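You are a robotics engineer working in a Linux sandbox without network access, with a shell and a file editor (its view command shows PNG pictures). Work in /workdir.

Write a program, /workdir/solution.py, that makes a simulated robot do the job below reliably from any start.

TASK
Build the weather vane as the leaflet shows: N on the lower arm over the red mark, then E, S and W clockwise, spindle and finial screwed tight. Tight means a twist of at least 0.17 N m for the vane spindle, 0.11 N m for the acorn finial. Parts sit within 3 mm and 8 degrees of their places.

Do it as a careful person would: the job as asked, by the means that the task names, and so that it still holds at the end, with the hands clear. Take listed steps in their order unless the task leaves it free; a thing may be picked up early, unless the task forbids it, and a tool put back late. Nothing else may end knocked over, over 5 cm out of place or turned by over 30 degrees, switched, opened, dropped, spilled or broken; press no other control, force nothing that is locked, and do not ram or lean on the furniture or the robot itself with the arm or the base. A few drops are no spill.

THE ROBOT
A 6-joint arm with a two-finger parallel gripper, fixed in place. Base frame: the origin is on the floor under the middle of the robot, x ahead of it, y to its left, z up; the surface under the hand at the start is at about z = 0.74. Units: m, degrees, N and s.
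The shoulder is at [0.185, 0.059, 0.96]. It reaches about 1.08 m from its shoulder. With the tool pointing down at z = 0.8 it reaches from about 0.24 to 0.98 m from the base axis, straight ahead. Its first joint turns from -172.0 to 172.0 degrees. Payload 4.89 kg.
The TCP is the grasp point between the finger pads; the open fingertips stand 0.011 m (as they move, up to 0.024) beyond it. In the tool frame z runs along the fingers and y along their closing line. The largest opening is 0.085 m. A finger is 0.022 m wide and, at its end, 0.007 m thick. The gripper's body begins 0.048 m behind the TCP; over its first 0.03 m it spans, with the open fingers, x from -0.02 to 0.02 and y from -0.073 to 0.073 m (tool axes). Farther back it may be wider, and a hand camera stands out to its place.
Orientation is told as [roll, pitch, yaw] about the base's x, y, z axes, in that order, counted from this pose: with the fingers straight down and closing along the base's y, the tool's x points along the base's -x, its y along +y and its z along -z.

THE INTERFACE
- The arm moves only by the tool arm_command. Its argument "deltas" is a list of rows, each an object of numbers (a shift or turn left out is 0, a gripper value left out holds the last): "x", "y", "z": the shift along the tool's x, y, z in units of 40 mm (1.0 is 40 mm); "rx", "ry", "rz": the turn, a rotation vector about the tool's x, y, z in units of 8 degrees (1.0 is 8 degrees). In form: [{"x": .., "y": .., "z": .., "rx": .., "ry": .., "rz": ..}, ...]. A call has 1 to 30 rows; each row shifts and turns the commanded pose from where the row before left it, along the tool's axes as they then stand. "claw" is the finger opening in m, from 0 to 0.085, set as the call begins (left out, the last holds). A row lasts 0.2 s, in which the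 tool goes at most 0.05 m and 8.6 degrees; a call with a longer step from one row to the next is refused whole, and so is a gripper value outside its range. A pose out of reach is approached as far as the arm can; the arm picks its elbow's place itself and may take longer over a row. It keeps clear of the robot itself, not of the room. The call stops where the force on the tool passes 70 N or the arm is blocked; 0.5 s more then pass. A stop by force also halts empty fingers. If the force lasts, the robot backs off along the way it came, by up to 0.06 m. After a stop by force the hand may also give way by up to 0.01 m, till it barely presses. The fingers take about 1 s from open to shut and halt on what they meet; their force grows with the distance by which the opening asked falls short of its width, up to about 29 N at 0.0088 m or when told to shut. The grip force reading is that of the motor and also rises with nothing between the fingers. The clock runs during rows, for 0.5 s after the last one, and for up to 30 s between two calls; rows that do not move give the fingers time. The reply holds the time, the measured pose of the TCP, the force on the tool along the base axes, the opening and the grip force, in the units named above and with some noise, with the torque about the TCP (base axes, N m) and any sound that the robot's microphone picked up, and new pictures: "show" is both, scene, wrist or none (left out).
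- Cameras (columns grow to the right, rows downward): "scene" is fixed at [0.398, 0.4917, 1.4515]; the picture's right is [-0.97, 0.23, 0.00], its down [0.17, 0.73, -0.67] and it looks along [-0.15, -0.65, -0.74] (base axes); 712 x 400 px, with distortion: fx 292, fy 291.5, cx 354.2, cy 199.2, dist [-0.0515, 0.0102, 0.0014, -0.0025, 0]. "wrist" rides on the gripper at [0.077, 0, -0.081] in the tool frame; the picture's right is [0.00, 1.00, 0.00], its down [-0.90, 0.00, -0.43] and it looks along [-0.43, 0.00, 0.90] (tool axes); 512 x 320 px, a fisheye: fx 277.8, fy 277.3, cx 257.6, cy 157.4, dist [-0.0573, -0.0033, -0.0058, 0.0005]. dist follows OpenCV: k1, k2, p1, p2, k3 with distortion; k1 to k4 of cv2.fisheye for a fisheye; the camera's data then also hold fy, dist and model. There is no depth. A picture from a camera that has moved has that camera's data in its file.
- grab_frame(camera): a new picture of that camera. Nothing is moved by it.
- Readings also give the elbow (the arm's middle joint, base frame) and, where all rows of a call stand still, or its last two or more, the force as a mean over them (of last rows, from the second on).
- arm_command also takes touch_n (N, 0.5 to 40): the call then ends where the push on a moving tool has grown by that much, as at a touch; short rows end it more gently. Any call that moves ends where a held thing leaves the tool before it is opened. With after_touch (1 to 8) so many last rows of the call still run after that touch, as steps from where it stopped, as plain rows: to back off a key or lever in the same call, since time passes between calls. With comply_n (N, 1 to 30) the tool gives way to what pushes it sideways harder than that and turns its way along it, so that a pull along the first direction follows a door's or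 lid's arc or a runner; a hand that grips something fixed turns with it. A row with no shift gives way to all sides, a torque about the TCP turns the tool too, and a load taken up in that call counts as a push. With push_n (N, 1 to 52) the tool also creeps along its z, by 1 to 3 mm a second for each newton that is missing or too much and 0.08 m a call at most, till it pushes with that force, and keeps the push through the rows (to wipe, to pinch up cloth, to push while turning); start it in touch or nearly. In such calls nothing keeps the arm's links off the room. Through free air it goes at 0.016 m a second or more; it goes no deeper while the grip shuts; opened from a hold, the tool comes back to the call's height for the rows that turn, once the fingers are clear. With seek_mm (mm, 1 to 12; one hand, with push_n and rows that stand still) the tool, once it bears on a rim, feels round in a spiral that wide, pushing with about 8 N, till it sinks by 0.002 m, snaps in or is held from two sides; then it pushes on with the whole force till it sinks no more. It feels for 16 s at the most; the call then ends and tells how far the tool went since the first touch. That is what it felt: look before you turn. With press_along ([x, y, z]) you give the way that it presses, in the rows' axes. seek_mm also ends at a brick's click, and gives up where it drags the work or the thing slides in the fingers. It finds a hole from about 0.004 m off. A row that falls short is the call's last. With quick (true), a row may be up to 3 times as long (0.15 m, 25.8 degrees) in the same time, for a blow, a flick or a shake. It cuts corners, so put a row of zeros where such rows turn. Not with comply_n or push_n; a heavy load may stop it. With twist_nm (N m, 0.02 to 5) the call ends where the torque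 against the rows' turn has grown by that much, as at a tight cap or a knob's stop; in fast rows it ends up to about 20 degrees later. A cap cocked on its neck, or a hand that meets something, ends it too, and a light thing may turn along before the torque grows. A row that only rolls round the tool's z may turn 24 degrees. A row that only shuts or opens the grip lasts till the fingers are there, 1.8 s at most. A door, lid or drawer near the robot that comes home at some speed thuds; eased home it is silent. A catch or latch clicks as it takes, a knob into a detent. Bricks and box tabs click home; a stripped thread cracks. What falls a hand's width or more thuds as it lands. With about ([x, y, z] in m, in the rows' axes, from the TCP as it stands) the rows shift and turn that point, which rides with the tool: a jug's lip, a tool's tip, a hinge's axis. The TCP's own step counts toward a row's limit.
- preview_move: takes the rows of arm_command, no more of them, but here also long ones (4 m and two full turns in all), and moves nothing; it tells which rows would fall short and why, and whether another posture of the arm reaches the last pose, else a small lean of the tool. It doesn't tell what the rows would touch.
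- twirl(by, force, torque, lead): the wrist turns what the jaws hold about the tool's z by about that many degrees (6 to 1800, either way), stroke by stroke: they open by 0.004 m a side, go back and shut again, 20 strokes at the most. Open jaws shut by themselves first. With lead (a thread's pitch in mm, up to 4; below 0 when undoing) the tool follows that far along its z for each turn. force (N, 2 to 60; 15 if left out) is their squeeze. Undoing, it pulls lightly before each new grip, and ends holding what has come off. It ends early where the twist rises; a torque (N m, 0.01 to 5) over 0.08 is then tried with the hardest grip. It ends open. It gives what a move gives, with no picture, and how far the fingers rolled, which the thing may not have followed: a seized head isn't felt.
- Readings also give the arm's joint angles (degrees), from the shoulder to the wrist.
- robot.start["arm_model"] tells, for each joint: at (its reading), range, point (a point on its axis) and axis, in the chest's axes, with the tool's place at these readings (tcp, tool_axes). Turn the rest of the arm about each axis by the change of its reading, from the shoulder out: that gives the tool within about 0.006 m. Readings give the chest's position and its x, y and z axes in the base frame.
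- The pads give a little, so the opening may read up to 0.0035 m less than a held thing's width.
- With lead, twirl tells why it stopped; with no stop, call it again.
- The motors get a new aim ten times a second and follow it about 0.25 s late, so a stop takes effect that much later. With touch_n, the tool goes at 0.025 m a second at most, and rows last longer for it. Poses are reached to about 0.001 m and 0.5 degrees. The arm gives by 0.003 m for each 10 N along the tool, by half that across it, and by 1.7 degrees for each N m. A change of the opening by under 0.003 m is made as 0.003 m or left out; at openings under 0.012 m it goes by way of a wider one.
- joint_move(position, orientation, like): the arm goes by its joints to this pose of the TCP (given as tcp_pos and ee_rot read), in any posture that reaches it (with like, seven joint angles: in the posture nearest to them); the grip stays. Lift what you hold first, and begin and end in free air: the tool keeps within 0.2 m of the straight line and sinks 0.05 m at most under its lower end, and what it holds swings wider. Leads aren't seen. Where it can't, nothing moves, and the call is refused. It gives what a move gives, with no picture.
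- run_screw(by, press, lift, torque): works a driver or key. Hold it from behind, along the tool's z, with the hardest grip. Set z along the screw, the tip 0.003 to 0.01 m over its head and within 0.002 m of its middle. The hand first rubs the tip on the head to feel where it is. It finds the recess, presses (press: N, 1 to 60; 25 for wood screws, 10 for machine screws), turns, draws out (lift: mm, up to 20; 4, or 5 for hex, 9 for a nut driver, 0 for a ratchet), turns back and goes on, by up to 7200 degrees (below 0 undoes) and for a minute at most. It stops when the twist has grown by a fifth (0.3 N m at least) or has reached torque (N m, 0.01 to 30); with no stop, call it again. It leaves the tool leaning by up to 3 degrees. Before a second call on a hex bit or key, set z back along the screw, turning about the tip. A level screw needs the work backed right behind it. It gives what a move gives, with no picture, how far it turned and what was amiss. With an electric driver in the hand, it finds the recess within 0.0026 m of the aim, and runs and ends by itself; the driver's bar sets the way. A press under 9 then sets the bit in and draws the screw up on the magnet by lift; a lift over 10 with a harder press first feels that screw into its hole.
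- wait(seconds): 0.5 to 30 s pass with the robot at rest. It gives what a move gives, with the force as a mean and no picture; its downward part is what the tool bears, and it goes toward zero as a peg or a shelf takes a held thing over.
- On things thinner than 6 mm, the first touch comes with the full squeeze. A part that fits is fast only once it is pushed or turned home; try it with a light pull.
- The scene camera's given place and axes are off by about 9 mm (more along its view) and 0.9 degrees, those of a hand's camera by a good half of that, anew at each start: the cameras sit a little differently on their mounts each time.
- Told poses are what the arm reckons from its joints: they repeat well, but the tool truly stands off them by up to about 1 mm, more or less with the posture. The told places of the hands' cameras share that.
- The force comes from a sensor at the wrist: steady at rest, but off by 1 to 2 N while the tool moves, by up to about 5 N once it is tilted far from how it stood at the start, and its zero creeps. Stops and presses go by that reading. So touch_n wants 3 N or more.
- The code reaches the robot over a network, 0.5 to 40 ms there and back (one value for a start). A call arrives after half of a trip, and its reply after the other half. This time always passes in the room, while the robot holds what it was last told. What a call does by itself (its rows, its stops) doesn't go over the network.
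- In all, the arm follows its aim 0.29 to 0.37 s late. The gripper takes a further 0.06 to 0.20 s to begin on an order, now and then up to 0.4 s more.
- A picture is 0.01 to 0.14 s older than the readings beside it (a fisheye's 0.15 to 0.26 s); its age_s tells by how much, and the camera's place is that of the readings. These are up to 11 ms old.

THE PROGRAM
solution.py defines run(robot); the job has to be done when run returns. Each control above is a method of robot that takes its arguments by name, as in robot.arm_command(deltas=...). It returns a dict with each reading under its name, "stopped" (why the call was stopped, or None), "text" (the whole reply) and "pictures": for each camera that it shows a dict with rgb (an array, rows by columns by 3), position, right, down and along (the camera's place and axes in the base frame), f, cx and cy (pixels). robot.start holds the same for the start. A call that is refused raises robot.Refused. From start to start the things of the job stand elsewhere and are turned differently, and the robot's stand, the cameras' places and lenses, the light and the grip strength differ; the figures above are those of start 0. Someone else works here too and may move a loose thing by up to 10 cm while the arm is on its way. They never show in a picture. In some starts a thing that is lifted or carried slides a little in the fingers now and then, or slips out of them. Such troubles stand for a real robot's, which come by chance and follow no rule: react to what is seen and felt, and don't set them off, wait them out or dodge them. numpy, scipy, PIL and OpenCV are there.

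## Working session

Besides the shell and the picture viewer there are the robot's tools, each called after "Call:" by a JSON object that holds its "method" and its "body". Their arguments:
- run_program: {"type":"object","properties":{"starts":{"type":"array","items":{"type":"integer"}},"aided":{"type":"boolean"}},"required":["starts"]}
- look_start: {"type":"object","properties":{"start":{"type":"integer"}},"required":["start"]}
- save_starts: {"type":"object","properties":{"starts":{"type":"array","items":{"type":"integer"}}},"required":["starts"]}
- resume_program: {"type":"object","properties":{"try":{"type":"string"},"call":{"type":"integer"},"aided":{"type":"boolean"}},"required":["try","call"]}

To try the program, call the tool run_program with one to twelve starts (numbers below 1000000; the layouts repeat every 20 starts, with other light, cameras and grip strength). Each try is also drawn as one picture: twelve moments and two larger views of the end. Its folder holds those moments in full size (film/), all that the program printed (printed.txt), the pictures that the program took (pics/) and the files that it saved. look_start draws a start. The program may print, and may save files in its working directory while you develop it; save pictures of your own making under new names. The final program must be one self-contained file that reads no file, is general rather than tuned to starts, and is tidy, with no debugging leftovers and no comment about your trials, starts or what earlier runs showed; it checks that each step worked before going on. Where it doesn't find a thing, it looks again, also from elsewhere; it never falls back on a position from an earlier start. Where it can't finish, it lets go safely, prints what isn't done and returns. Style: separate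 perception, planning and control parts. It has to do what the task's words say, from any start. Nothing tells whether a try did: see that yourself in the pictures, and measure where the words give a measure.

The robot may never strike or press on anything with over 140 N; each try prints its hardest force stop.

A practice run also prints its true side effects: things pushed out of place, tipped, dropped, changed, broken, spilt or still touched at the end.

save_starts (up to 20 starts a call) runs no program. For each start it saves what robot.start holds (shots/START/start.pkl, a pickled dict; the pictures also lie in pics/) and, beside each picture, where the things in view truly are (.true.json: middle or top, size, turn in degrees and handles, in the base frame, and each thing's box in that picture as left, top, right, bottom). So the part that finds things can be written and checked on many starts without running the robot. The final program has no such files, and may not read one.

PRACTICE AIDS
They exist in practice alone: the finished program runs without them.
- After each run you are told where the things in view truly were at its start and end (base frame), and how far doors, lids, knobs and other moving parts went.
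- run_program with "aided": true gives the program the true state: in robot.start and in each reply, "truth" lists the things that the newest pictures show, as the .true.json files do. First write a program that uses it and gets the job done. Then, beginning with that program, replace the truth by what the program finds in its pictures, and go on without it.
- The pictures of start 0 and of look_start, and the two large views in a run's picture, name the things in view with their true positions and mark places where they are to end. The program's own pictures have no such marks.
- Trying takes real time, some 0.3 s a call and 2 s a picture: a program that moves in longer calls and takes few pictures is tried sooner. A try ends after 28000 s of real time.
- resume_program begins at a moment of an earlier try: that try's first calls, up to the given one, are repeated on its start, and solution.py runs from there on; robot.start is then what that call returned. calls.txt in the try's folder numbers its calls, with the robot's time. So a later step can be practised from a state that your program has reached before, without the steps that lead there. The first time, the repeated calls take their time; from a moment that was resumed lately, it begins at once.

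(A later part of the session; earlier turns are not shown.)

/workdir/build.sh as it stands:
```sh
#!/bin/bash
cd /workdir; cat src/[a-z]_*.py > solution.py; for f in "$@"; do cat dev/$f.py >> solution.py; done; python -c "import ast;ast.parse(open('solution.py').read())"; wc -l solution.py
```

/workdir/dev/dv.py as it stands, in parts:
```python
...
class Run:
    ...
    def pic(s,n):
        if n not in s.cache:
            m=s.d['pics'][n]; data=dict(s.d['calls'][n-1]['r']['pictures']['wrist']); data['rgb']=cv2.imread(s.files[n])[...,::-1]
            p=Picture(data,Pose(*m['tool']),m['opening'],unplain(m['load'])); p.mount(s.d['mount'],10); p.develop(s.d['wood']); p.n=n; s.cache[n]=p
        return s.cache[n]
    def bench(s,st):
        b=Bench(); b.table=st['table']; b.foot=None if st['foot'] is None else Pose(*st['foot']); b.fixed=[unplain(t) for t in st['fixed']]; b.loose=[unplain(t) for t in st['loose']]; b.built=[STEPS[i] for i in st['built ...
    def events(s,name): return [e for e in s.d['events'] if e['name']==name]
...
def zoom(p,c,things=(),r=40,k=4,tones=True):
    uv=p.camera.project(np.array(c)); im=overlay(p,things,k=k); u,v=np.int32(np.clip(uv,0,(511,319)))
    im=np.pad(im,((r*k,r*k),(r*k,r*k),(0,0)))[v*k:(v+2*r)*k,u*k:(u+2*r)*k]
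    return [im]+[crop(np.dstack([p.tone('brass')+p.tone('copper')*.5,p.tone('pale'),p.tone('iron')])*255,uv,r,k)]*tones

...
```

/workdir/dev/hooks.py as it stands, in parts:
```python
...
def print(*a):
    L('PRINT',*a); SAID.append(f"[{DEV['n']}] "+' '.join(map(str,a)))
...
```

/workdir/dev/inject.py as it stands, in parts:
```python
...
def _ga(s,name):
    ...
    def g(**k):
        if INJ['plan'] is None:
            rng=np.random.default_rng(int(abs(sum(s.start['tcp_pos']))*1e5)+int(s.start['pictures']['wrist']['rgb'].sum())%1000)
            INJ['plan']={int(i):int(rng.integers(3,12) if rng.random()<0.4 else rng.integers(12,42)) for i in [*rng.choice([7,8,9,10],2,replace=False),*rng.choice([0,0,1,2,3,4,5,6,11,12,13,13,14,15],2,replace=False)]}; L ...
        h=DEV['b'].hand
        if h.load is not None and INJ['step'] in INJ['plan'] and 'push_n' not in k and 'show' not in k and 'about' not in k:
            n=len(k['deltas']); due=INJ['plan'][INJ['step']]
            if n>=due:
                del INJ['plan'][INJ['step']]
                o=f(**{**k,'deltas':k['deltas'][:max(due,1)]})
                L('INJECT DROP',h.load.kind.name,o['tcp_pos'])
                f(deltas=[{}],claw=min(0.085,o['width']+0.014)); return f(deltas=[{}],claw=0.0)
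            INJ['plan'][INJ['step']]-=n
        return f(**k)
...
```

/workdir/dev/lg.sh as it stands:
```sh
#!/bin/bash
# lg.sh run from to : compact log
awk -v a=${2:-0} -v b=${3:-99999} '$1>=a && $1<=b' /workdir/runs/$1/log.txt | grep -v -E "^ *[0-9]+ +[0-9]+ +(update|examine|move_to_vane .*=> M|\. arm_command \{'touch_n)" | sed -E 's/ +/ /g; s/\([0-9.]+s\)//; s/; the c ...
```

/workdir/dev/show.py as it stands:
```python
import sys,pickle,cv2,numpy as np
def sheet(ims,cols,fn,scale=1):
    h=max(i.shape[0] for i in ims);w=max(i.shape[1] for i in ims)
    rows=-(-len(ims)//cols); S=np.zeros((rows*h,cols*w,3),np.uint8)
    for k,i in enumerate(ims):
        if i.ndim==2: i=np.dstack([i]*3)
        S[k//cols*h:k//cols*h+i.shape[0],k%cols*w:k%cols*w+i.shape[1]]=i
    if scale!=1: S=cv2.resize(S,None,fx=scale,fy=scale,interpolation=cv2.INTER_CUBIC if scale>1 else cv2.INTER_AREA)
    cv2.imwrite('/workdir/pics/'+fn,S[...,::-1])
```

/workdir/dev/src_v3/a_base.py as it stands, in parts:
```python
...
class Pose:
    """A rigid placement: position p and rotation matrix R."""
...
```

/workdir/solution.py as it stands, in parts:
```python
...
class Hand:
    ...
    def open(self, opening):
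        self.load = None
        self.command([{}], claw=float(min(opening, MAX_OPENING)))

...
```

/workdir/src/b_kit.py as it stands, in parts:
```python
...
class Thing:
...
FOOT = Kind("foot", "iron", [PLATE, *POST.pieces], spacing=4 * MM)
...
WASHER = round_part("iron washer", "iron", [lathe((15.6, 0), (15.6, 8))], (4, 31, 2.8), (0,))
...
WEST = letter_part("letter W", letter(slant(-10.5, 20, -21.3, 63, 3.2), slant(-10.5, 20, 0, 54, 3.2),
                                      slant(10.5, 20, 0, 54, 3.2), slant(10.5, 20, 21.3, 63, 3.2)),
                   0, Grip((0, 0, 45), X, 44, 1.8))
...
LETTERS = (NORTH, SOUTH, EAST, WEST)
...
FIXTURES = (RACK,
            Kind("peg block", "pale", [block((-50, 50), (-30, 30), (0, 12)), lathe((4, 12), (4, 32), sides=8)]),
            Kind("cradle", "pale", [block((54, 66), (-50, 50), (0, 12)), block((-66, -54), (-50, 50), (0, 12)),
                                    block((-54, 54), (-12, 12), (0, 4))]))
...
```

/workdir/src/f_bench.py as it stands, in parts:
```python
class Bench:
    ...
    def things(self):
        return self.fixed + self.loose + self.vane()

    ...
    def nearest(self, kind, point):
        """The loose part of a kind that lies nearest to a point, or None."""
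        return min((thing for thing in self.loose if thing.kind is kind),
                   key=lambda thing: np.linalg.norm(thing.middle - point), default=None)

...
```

```bash
cd /workdir; python3 - <<'E'
s=open('dev/inject.py').read()
s=s.replace("rng.integers(3,12) if rng.random()<0.4 else","rng.integers(3,14) if rng.random()<(0.8 if 7<=i<=10 else 0.4) else").replace("rng.choice([7,8,9,10],2,replace=False)","rng.choice([7,8,9,10],3,replace=False)")
open('dev/inject.py','w').write(s)
E
./build.sh hooks inject && python3 -c "import ast;ast.parse(open('solution.py').read())"; awk 'length>120' src/*; cp -r src dev/src_v4
```

```text
2481 solution.py
```

Call:
{"method": "run_program", "body": {"starts": [145,146,147,148,149,150,151,152], "aided": true}}

```text
start 145: the program ran to its end; ended at 1639 s after 668 calls; force stops 0; side effects: none; picture: runs/043_start145/film.png
truly, at the start (base frame, m): vane foot middle [0.652, -0.353, 0.803], turned -137.0 degrees; iron skirt middle [0.473, -0.387, 0.751], turned 23.0 degrees; large copper ball middle [0.422, -0.467, 0.761], turned -59.0 degrees; wide brass collar middle [0.533, -0.574, 0.748], turned -122.0 degrees; compass arm middle [0.854, -0.259, 0.762], turned -134.0 degrees; compass arm middle [0.868, -0.36, 0.762], turned -153.0 degrees; iron washer middle [0.389, -0.787, 0.744], turned -35.0 degrees; small copper ball middle [0.313, -0.494, 0.754], turned -110.0 degrees; small brass ring middle [0.713, -0.44, 0.744], turned 153.0 degrees; vane arrow middle [0.604, -0.529, 0.768], turned -33.0 degrees; small brass ring middle [0.395, -0.665, 0.744], turned 62.0 degrees; east letter middle [0.875, -0.011, 0.78], turned -116.0 degrees; north letter middle [0.845, -0.074, 0.78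], turned -116.0 degrees; west letter middle [0.814, -0.137, 0.78], turned -116.0 degrees; south letter middle [0.784, -0.2, 0.78], turned -116.0 degrees; vane spindle middle [0.486, -0.679, 0.794], turned -108.0 degrees
truly, at the end (base frame, m): vane foot middle [0.666, -0.255, 0.803], turned -136.0 degrees; iron skirt middle [0.667, -0.256, 0.763], turned 49.0 degrees; large copper ball middle [0.666, -0.255, 0.795], turned -30.0 degrees; compass arm middle [0.666, -0.255, 0.842], turned -135.0 degrees; compass arm middle [0.666, -0.255, 0.85], turned 134.0 degrees; iron washer middle [0.667, -0.256, 0.852], turned 6.0 degrees; small copper ball middle [0.313, -0.494, 0.754], turned -110.0 degrees; small brass ring middle [0.713, -0.44, 0.744], turned 153.0 degrees; vane arrow middle [0.604, -0.529, 0.768], turned -33.0 degrees; small brass ring middle [0.395, -0.665, 0.744], turned 62.0 degrees; east letter middle [0.593, -0.181, 0.876], turned -46.0 degrees; north letter middle [0.593, -0.33, 0.868], turned -134.0 degrees; west letter middle [0.834, -0.228, 0.743], turned -52.0 degrees; south letter middle [0.74, -0.181, 0.868], turned -136.0 degrees; vane spindle middle [0.666, -0.255, 0.909], turned -96.0 degrees; acorn finial middle [0.443, -0.556, 0.752], turned -99.0 degrees
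built 10 calls 668 pics 186 2038s; [215] The compass arm: it sat too high. / [405] The letter N: the letter N left the fingers. / [482] The letter E: it would not go home. / [527] The letter W: the letter W left the fingers. / [539] The letter W: the letter W cannot be reached. / [551] The letter W: the letter W cannot be reached. / [563] The letter W: the letter W cannot be reached. / [575] The letter W: the letter W cannot be rea

start 146: the program ran to its end; ended at 1815 s after 813 calls; force stops 0; side effects: wv ball small on the floor; picture: runs/043_start146/film.png
truly, at the start (base frame, m): vane foot middle [0.595, -0.295, 0.803], turned -135.0 degrees; iron skirt middle [0.285, -0.443, 0.751], turned 7.0 degrees; large copper ball middle [0.384, -0.62, 0.761], turned 50.0 degrees; wide brass collar middle [0.656, -0.372, 0.748], turned -46.0 degrees; compass arm middle [0.782, -0.163, 0.757], turned -162.0 degrees; compass arm middle [0.958, -0.184, 0.75], turned -122.0 degrees; iron washer middle [0.253, -0.368, 0.744], turned 49.0 degrees; small copper ball middle [0.457, -0.259, 0.754], turned 101.0 degrees; small brass ring middle [0.421, -0.343, 0.744], turned -23.0 degrees; vane arrow middle [0.482, -0.466, 0.768], turned -45.0 degrees; small brass ring middle [0.598, -0.515, 0.744], turned -99.0 degrees; east letter middle [0.788, 0.026, 0.78], turned -135.0 degrees; north letter middle [0.739, -0.024, 0.78], turned -135.0 degrees; west letter middle [0.689, -0.073, 0.78], turned -135.0 degrees; south letter middle [0.639, -0.122, 0.78], turned -135.0 degrees; vane spindle middle [0.222, -0.572, 0.794], turned -145.0 degrees
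truly, at the end (base frame, m): vane foot middle [0.594, -0.297, 0.803], turned -135.0 degrees; iron skirt middle [0.595, -0.296, 0.763], turned 33.0 degrees; large copper ball middle [0.595, -0.297, 0.795], turned 76.0 degrees; wide brass collar middle [0.595, -0.296, 0.823], turned -59.0 degrees; compass arm middle [0.594, -0.297, 0.842], turned -136.0 degrees; compass arm middle [0.594, -0.297, 0.85], turned 134.0 degrees; iron washer middle [0.594, -0.297, 0.852], turned 79.0 degrees; vane arrow middle [0.288, -0.499, 0.768], turned -89.0 degrees; east letter middle [0.521, -0.221, 0.876], turned -45.0 degrees; north letter middle [0.519, -0.37, 0.868], turned -136.0 degrees; west letter middle [0.667, -0.372, 0.876], turned -46.0 degrees; south letter middle [0.67, -0.223, 0.868], turned -134.0 degrees; vane spindle middle [0.594, -0.297, 0.909], turned -123.0 degrees; acorn finial middle [0.391, -0.278, 0.752], turned -69.0 degrees
built 11 calls 813 pics 274 2182s; [91] The iron skirt: the iron skirt left the fingers. / [171] The compass arm: the small copper ball left the fingers. / [190] The compass arm: the compass arm left the fingers. / [208] The compass arm: the fingers met something on their way down. / [416] The letter S: it would not go home. / [469] The letter E: the letter E left the fingers. / [512] The letter W: the letter W left the fingers. /

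start 147: the program ran to its end; ended at 1981 s after 721 calls; force stops 0; side effects: none; picture: runs/043_start147/film.png
truly, at the start (base frame, m): vane foot middle [0.605, -0.5, 0.803], turned 139.0 degrees; iron skirt middle [0.647, -0.338, 0.751], turned -173.0 degrees; large copper ball middle [0.246, -0.727, 0.761], turned 47.0 degrees; wide brass collar middle [0.55, -0.306, 0.748], turned -116.0 degrees; compass arm middle [0.915, -0.13, 0.757], turned -128.0 degrees; compass arm middle [0.909, -0.276, 0.762], turned -132.0 degrees; iron washer middle [0.648, -0.209, 0.744], turned 128.0 degrees; small copper ball middle [0.491, -0.344, 0.754], turned -4.0 degrees; small brass ring middle [0.312, -0.697, 0.744], turned 123.0 degrees; vane arrow middle [0.459, -0.632, 0.768], turned 96.0 degrees; small brass ring middle [0.713, -0.433, 0.744], turned -33.0 degrees; east letter middle [0.762, -0.002, 0.78], turned -137.0 degrees; north letter middle [0.711, -0.05, 0.78], turned -137.0 degrees; west letter middle [0.661, -0.098, 0.78], turned -137.0 degrees; south letter middle [0.61, -0.146, 0.78], turned -137.0 degrees; vane spindle middle [0.272, -0.568, 0.794], turned -152.0 degrees
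truly, at the end (base frame, m): vane foot middle [0.607, -0.499, 0.803], turned 139.0 degrees; iron skirt middle [0.606, -0.5, 0.763], turned -180.0 degrees; large copper ball middle [0.606, -0.5, 0.795], turned 82.0 degrees; compass arm middle [0.607, -0.499, 0.85], turned 48.0 degrees; compass arm middle [0.607, -0.499, 0.842], turned 139.0 degrees; iron washer middle [0.607, -0.5, 0.852], turned 100.0 degrees; small copper ball middle [0.607, -0.5, 0.9], turned 0.0 degrees; small brass ring middle [0.606, -0.499, 0.95], turned 141.0 degrees; vane arrow middle [0.591, -0.485, 0.95], turned 139.0 degrees; small brass ring middle [0.607, -0.499, 0.918], turned -61.0 degrees; east letter middle [0.677, -0.421, 0.876], turned -132.0 degrees; north letter middle [0.528, -0.43, 0.868], turned 139.0 degrees; west letter middle [0.537, -0.578, 0.876], turned -130.0 degrees; south letter middle [0.685, -0.568, 0.868], turned 139.0 degrees; vane spindle middle [0.607, -0.499, 0.909], turned -149.0 degrees; acorn finial middle [0.607, -0.499, 0.975], turned -137.0 degrees
built 16 calls 721 pics 198 2641s; [120] The wide brass collar: the fingers shut to 0 mm, not to 29 mm. / [144] The wide brass collar: the wide brass collar left the fingers. / [310] The letter N: the letter N left the fingers. / [457] The letter E: it would not go home. / [499] The letter W: the letter W left the fingers. / [589] The small brass ring: the small brass ring left the fingers. / [721] The weather vane is built.

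start 148: the program ran to its end; ended at 2040 s after 763 calls; force stops 0; side effects: none; picture: runs/043_start148/film.png
truly, at the start (base frame, m): vane foot middle [0.59, -0.409, 0.803], turned 108.0 degrees; iron skirt middle [0.356, -0.512, 0.751], turned -136.0 degrees; large copper ball middle [0.402, -0.784, 0.761], turned 57.0 degrees; wide brass collar middle [0.469, -0.333, 0.748], turned -25.0 degrees; compass arm middle [0.834, -0.144, 0.75], turned -149.0 degrees; compass arm middle [0.789, 0.058, 0.75], turned -140.0 degrees; iron washer middle [0.672, -0.304, 0.744], turned -60.0 degrees; small copper ball middle [0.273, -0.702, 0.754], turned 73.0 degrees; small brass ring middle [0.656, -0.555, 0.744], turned 66.0 degrees; vane arrow middle [0.658, -0.608, 0.749], turned -122.0 degrees; small brass ring middle [0.493, -0.556, 0.744], turned 70.0 degrees; east letter middle [0.82, -0.038, 0.78], turned -140.0 degrees; north letter middle [0.766, -0.084, 0.78], turned -140.0 degrees; west letter middle [0.712, -0.129, 0.78], turned -140.0 degrees; south letter middle [0.659, -0.174, 0.78], turned -140.0 degrees; vane spindle middle [0.435, -0.537, 0.794], turned -123.0 degrees
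truly, at the end (base frame, m): vane foot middle [0.59, -0.409, 0.803], turned 107.0 degrees; iron skirt middle [0.589, -0.408, 0.763], turned -102.0 degrees; large copper ball middle [0.589, -0.409, 0.795], turned 88.0 degrees; compass arm middle [0.589, -0.409, 0.842], turned 107.0 degrees; compass arm middle [0.59, -0.409, 0.85], turned -163.0 degrees; iron washer middle [0.589, -0.408, 0.852], turned -75.0 degrees; small copper ball middle [0.59, -0.408, 0.9], turned 122.0 degrees; small brass ring middle [0.59, -0.408, 0.95], turned 51.0 degrees; vane arrow middle [0.584, -0.389, 0.95], turned 107.0 degrees; small brass ring middle [0.59, -0.409, 0.918], turned 74.0 degrees; east letter middle [0.69, -0.378, 0.876], turned -165.0 degrees; north letter middle [0.558, -0.308, 0.868], turned 107.0 degrees; west letter middle [0.49, -0.439, 0.876], turned -162.0 degrees; south letter middle [0.621, -0.508, 0.868], turned 108.0 degrees; vane spindle middle [0.59, -0.409, 0.909], turned -120.0 degrees; acorn finial middle [0.59, -0.409, 0.975], turned -154.0 degrees
built 16 calls 763 pics 202 2579s; [382] The letter N: the letter N left the fingers. / [429] The letter S: the letter S left the fingers. / [473] The letter E: the letter E left the fingers. / [628] The small brass ring: the small brass ring left the fingers. / [652] The vane arrow: the vane arrow left the fingers. / [763] The weather vane is built.

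start 149: the program ran to its end; ended at 1854 s after 709 calls; force stops 0; side effects: none; picture: runs/043_start149/film.png
truly, at the start (base frame, m): vane foot middle [0.537, -0.492, 0.803], turned 136.0 degrees; iron skirt middle [0.603, -0.307, 0.751], turned 152.0 degrees; large copper ball middle [0.439, -0.381, 0.761], turned 118.0 degrees; wide brass collar middle [0.262, -0.799, 0.748], turned -52.0 degrees; compass arm middle [0.822, -0.229, 0.75], turned -127.0 degrees; compass arm middle [0.951, -0.388, 0.752], turned 167.0 degrees; iron washer middle [0.37, -0.557, 0.744], turned 175.0 degrees; small copper ball middle [0.581, -0.613, 0.754], turned 73.0 degrees; small brass ring middle [0.405, -0.759, 0.744], turned 152.0 degrees; vane arrow middle [0.424, -0.757, 0.768], turned 134.0 degrees; small brass ring middle [0.699, -0.407, 0.744], turned 141.0 degrees; east letter middle [0.804, -0.089, 0.78], turned -136.0 degrees; north letter middle [0.754, -0.138, 0.78], turned -136.0 degrees; west letter middle [0.704, -0.187, 0.78], turned -136.0 degrees; south letter middle [0.654, -0.236, 0.78], turned -136.0 degrees; vane spindle middle [0.369, -0.828, 0.794], turned -128.0 degrees
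truly, at the end (base frame, m): vane foot middle [0.537, -0.493, 0.803], turned 135.0 degrees; iron skirt middle [0.537, -0.493, 0.763], turned 129.0 degrees; large copper ball middle [0.538, -0.493, 0.795], turned 117.0 degrees; compass arm middle [0.538, -0.493, 0.842], turned 135.0 degrees; compass arm middle [0.537, -0.493, 0.85], turned 45.0 degrees; iron washer middle [0.538, -0.493, 0.852], turned -174.0 degrees; small copper ball middle [0.537, -0.493, 0.9], turned 58.0 degrees; small brass ring middle [0.538, -0.493, 0.95], turned 169.0 degrees; vane arrow middle [0.523, -0.478, 0.95], turned 135.0 degrees; small brass ring middle [0.537, -0.494, 0.918], turned 108.0 degrees; east letter middle [0.612, -0.419, 0.876], turned -135.0 degrees; north letter middle [0.463, -0.42, 0.868], turned 135.0 degrees; west letter middle [0.463, -0.567, 0.876], turned -134.0 degrees; south letter middle [0.612, -0.567, 0.868], turned 135.0 degrees; vane spindle middle [0.537, -0.493, 0.909], turned -133.0 degrees; acorn finial middle [0.537, -0.493, 0.975], turned 40.0 degrees
built 16 calls 709 pics 197 2187s; [70] The iron skirt: the iron skirt is no longer where it was. / [216] The compass arm: the compass arm left the fingers. / [384] The letter N: the letter N left the fingers. / [426] The letter S: the letter S left the fingers. / [470] The letter E: the letter E left the fingers. / [590] The vane arrow: the vane arrow left the fingers. / [709] The weather vane is built.

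start 150: the program ran to its end; ended at 1836 s after 694 calls; force stops 0; side effects: none; picture: runs/043_start150/film.png
truly, at the start (base frame, m): vane foot middle [0.512, -0.406, 0.803], turned 52.0 degrees; iron skirt middle [0.159, -0.538, 0.751], turned -105.0 degrees; large copper ball middle [0.267, -0.69, 0.761], turned 20.0 degrees; wide brass collar middle [0.366, -0.347, 0.748], turned -163.0 degrees; compass arm middle [0.673, -0.141, 0.762], turned -135.0 degrees; compass arm middle [0.8, -0.237, 0.757], turned 113.0 degrees; iron washer middle [0.439, -0.299, 0.744], turned -95.0 degrees; small copper ball middle [0.415, -0.559, 0.754], turned -105.0 degrees; small brass ring middle [0.207, -0.601, 0.744], turned 174.0 degrees; vane arrow middle [0.231, -0.347, 0.768], turned 53.0 degrees; small brass ring middle [0.461, -0.621, 0.744], turned 27.0 degrees; east letter middle [0.65, -0.063, 0.78], turned -139.0 degrees; north letter middle [0.597, -0.109, 0.78], turned -139.0 degrees; west letter middle [0.544, -0.155, 0.78], turned -139.0 degrees; south letter middle [0.491, -0.2, 0.78], turned -139.0 degrees; vane spindle middle [0.112, -0.667, 0.794], turned -157.0 degrees
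truly, at the end (base frame, m): vane foot middle [0.512, -0.406, 0.803], turned 52.0 degrees; iron skirt middle [0.512, -0.406, 0.763], turned -55.0 degrees; large copper ball middle [0.512, -0.405, 0.795], turned 68.0 degrees; compass arm middle [0.512, -0.406, 0.842], turned 52.0 degrees; compass arm middle [0.512, -0.405, 0.85], turned 142.0 degrees; iron washer middle [0.513, -0.405, 0.852], turned 155.0 degrees; small copper ball middle [0.513, -0.406, 0.9], turned -92.0 degrees; small brass ring middle [0.512, -0.406, 0.95], turned 163.0 degrees; vane arrow middle [0.525, -0.389, 0.95], turned 51.0 degrees; east letter middle [0.595, -0.469, 0.876], turned 142.0 degrees; north letter middle [0.576, -0.323, 0.868], turned 52.0 degrees; west letter middle [0.429, -0.341, 0.876], turned 142.0 degrees; south letter middle [0.448, -0.489, 0.868], turned 52.0 degrees; vane spindle middle [0.512, -0.406, 0.909], turned -133.0 degrees; acorn finial middle [0.512, -0.406, 0.975], turned -162.0 degrees
built 16 calls 694 pics 190 2270s; [93] The iron skirt: the iron skirt left the fingers. / [329] The letter N: the letter N left the fingers. / [428] The letter E: the letter E left the fingers. / [550] The vane arrow: the vane arrow left the fingers. / [694] The weather vane is built.

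start 151: the program ran to its end; ended at 1968 s after 741 calls; force stops 0; side effects: none; picture: runs/043_start151/film.png
truly, at the start (base frame, m): vane foot middle [0.498, -0.357, 0.803], turned 22.0 degrees; iron skirt middle [0.327, -0.424, 0.751], turned -154.0 degrees; large copper ball middle [0.168, -0.464, 0.761], turned -6.0 degrees; wide brass collar middle [0.296, -0.348, 0.748], turned 51.0 degrees; compass arm middle [0.678, -0.124, 0.76], turned 46.0 degrees; compass arm middle [0.695, -0.239, 0.762], turned -121.0 degrees; iron washer middle [0.426, -0.467, 0.744], turned -149.0 degrees; small copper ball middle [0.312, -0.257, 0.754], turned 60.0 degrees; small brass ring middle [0.285, -0.519, 0.744], turned -67.0 degrees; vane arrow middle [0.025, -0.633, 0.768], turned 128.0 degrees; small brass ring middle [0.194, -0.402, 0.744], turned 26.0 degrees; east letter middle [0.518, -0.039, 0.78], turned -130.0 degrees; north letter middle [0.473, -0.092, 0.78], turned -130.0 degrees; west letter middle [0.427, -0.146, 0.78], turned -130.0 degrees; south letter middle [0.382, -0.199, 0.78], turned -130.0 degrees; vane spindle middle [0.243, -0.684, 0.794], turned -154.0 degrees
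truly, at the end (base frame, m): vane foot middle [0.497, -0.354, 0.803], turned 21.0 degrees; iron skirt middle [0.496, -0.354, 0.763], turned -131.0 degrees; large copper ball middle [0.496, -0.353, 0.795], turned 27.0 degrees; compass arm middle [0.497, -0.354, 0.85], turned -69.0 degrees; compass arm middle [0.497, -0.354, 0.842], turned 22.0 degrees; iron washer middle [0.497, -0.354, 0.852], turned 99.0 degrees; small copper ball middle [0.497, -0.354, 0.9], turned 83.0 degrees; small brass ring middle [0.496, -0.354, 0.918], turned -32.0 degrees; vane arrow middle [0.516, -0.346, 0.95], turned 22.0 degrees; small brass ring middle [0.497, -0.354, 0.95], turned 105.0 degrees; east letter middle [0.534, -0.452, 0.876], turned 112.0 degrees; north letter middle [0.595, -0.315, 0.868], turned 22.0 degrees; west letter middle [0.459, -0.256, 0.876], turned -69.0 degrees; south letter middle [0.399, -0.393, 0.868], turned 21.0 degrees; vane spindle middle [0.497, -0.354, 0.909], turned -154.0 degrees; acorn finial middle [0.497, -0.354, 0.975], turned -99.0 degrees
built 16 calls 741 pics 202 2571s; [190] The compass arm: the compass arm left the fingers. / [208] The compass arm: the compass arm left the fingers. / [399] The letter S: the letter S left the fingers. / [462] The letter E: the letter E left the fingers. / [508] The letter W: the letter W left the fingers. / [597] The small copper ball: the small copper ball left the fingers. / [625] The small brass ring: the small brass ring lef

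start 152: the program ran to its end; ended at 1092 s after 455 calls; force stops 0; side effects: none; picture: runs/043_start152/film.png
truly, at the start (base frame, m): vane foot middle [0.677, -0.457, 0.803], turned 45.0 degrees; iron skirt middle [0.449, -0.427, 0.751], turned 57.0 degrees; large copper ball middle [0.339, -0.8, 0.761], turned 144.0 degrees; wide brass collar middle [0.414, -0.59, 0.748], turned -62.0 degrees; compass arm middle [0.836, -0.322, 0.762], turned -142.0 degrees; compass arm middle [0.782, -0.243, 0.75], turned 50.0 degrees; iron washer middle [0.601, -0.282, 0.744], turned -164.0 degrees; small copper ball middle [0.492, -0.542, 0.754], turned 62.0 degrees; small brass ring middle [0.199, -0.61, 0.744], turned 98.0 degrees; vane arrow middle [0.577, -0.785, 0.768], turned -1.0 degrees; small brass ring middle [0.333, -0.504, 0.744], turned -124.0 degrees; east letter middle [0.825, -0.085, 0.78], turned -146.0 degrees; north letter middle [0.768, -0.124, 0.78], turned -146.0 degrees; west letter middle [0.71, -0.164, 0.78], turned -146.0 degrees; south letter middle [0.652, -0.203, 0.78], turned -146.0 degrees; vane spindle middle [0.393, -0.747, 0.794], turned -132.0 degrees
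truly, at the end (base frame, m): vane foot middle [0.673, -0.455, 0.803], turned 45.0 degrees; iron skirt middle [0.673, -0.455, 0.763], turned 70.0 degrees; large copper ball middle [0.673, -0.455, 0.795], turned 171.0 degrees; wide brass collar middle [0.674, -0.455, 0.823], turned -33.0 degrees; compass arm middle [0.673, -0.456, 0.842], turned 45.0 degrees; compass arm middle [0.673, -0.455, 0.85], turned -45.0 degrees; iron washer middle [0.676, -0.374, 0.756], turned -158.0 degrees; small copper ball middle [0.492, -0.542, 0.754], turned 62.0 degrees; vane arrow middle [0.577, -0.785, 0.768], turned -1.0 degrees; small brass ring middle [0.333, -0.504, 0.744], turned -124.0 degrees; east letter middle [0.825, -0.085, 0.78], turned -146.0 degrees; north letter middle [0.768, -0.124, 0.78], turned -146.0 degrees; west letter middle [0.71, -0.164, 0.78], turned -146.0 degrees; south letter middle [0.652, -0.203, 0.78], turned -146.0 degrees; vane spindle middle [0.393, -0.747, 0.794], turned -132.0 degrees; acorn finial middle [0.326, -0.593, 0.752], turned 55.0 degrees
built 5 calls 455 pics 148 1202s; [199] The iron washer: the iron washer left the fingers. / [454] Stopped: the iron washer was not found. / [455] Not done: fit the iron washer, fit the spindle, fit the letter N, fit the letter S, fit the letter E, fit the letter W, fit the small copper ball, fit the small brass ring, fit the vane arrow, fit the small brass ring, fit the acorn finial.
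```

```bash
cd /workdir; dev/lg.sh 043_start145 520 552 | cut -c1-200 | head -12; dev/lg.sh 043_start152 195 260 | cut -c1-160 | head -14; cd dev; export OMP_NUM_THREADS=1; cat > x88.py <<'E'
from dv import *
ims=[]
r=Run('043_start145'); e=r.events('set_aside')[-2]; b=r.bench(e['state'])
for t in b.things():
    if t.kind in LETTERS or t.kind in FIXTURES or t.kind is FOOT: print(t.kind.name,(t.middle*1000).round(),round(t.pose.yaw),round(t.pose.lean),t.pose.R[2])
ns=[n for n in sorted(r.d['pics']) if e['n']-10<n<=e['n']]
N=b.nearest(WEST,b.foot.p)
ims+=[zoom(r.pic(n),N.middle,b.things(),r=130,k=2,tones=False)[0] for n in ns[-3:]]
r=Run('043_start152'); es=[e for e in r.events('update') if e['n']>199]; b=r.bench(es[1]['state'])
print([(e['n'],e['args'][0]) for e in es][:6])
W=Thing(WASHER,Pose((0.676,-0.374,0.752)))
ims+=[zoom(r.pic(n),W.middle,[],r=65,k=4,tones=False)[0] for n in es[1]['args'][0][:3]]
sheet(ims,3,'a.png')
E
python3 x88.py
```

```text
 521 1280 feel P[813.2, -135.9, 809.1]y-115.7l180 5 => True P[813.4, -136.4, 809.4]y-115.7l180[0.2, 0.1, 1.2] 
 523 1283 . {'claw': 0.0} [0.8136, -0.1351, 0.8094] w 0.0057 F [0.5, 0.5, 0.8] 
 524 1285 insert letter W M(G(P[813.3, -135.5, 809.1]y-116.2l180 w6/24 c0.3) -> P[740.0, -329.9, 844.2]y-45.4l0 s0)
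 525 1288 INJECT DROP letter W [0.7921, -0.2113, 0.9094]
 527 1291 . {'claw': 0.0} [0.7922, -0.2114, 0.9096] w 0.0 F [0.2, 0.5, 0.4] 
 527 1291 PRINT The letter W: the letter W left the fingers.
 527 1291 recover letter W
 529 1294 look_around [0.792, -0.211, 0.91]
 535 1307 found letter W@[833, -228, 3]y-52l90<err[-0.9, 0.1, -0.0] y-52 l90>
 535 1307 complete letter W
 539 1318 found letter W@[834, -227, 3]y-52l90<err[-0.3, 0.6, -0.0] y-52 l90>
 539 1318 move_to_vane letter W@[834, -227, 3]y-52l90<err[-0.3, 0.6, -0.0] y-52 l90> letter W => None 
 195 449 . {'claw': 0.0} [0.6015, -0.2823, 0.7642] w 0.0319 F [-0.2, -0.5, 0.7] 
 196 451 insert iron washer M(G(P[601.4, -282.4, 764.6]y152.7l180 w31/49 c0.0) -> P[673.8, -455.9, 848.5]y-15.0l0 s0)
 197 454 INJECT DROP iron washer [0.6657, -0.428, 0.9342]
 198 456 . {'claw': 0.045899999999999996} [0.6663, -0.4285, 0.9344] w 0.0456 F [0.0, -0.2, 0.4] heard: thud
 199 457 . {'claw': 0.0} [0.6663, -0.4285, 0.9344] w 0.0 F [-0.1, -0.4, -0.1] 
 199 457 PRINT The iron washer: the iron washer left the fingers.
 199 457 recover iron washer
 203 466 feel P[673.8, -455.9, 875.0]y135.0l180 5 => True P[673.5, -456.2, 875.1]y135.0l180[0.0, 0.4, 0.1] 
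 204 468 . {'claw': 0.0} [0.6732, -0.4563, 0.875] w 0.0076 F [-2.6, 0.5, -0.1] 
 206 472 on_vane iron washer => None 
 206 472 look_around [0.666, -0.428, 0.934]
 212 483 found iron washer@[676, -375, 16]y-0l0<err[-0.1, -0.9, 0.5] y-158 l0>
 212 483 complete iron washer
 218 498 search_plate iron washer [pic214 pic216 pic218] => [] 
letter rack [ 829. -105.  752.] 64 0 [-0. -0.  1.]
cradle [ 877. -281.  746.] -134 0 [ 0. -0.  1.]
peg block [ 573. -644.  756.] 45 0 [0. 0. 1.]
letter W [ 834. -227.  743.] 128 90 [ 0.  1. -0.]
foot [ 666. -255.  802.] -135 0 [ 0. -0.  1.]
letter N [ 592. -329.  868.] -135 0 [ 0. -0.  1.]
letter S [ 741. -181.  868.] -135 0 [ 0. -0.  1.]
letter E [ 593. -180.  876.] -45 0 [-0. -0.  1.]
[(212, [208, 210, 212]), (218, [214, 216, 218]), (224, [220, 222, 224]), (230, [226, 228, 230]), (236, [232, 234, 236]), (242, [238, 240, 242])]
```

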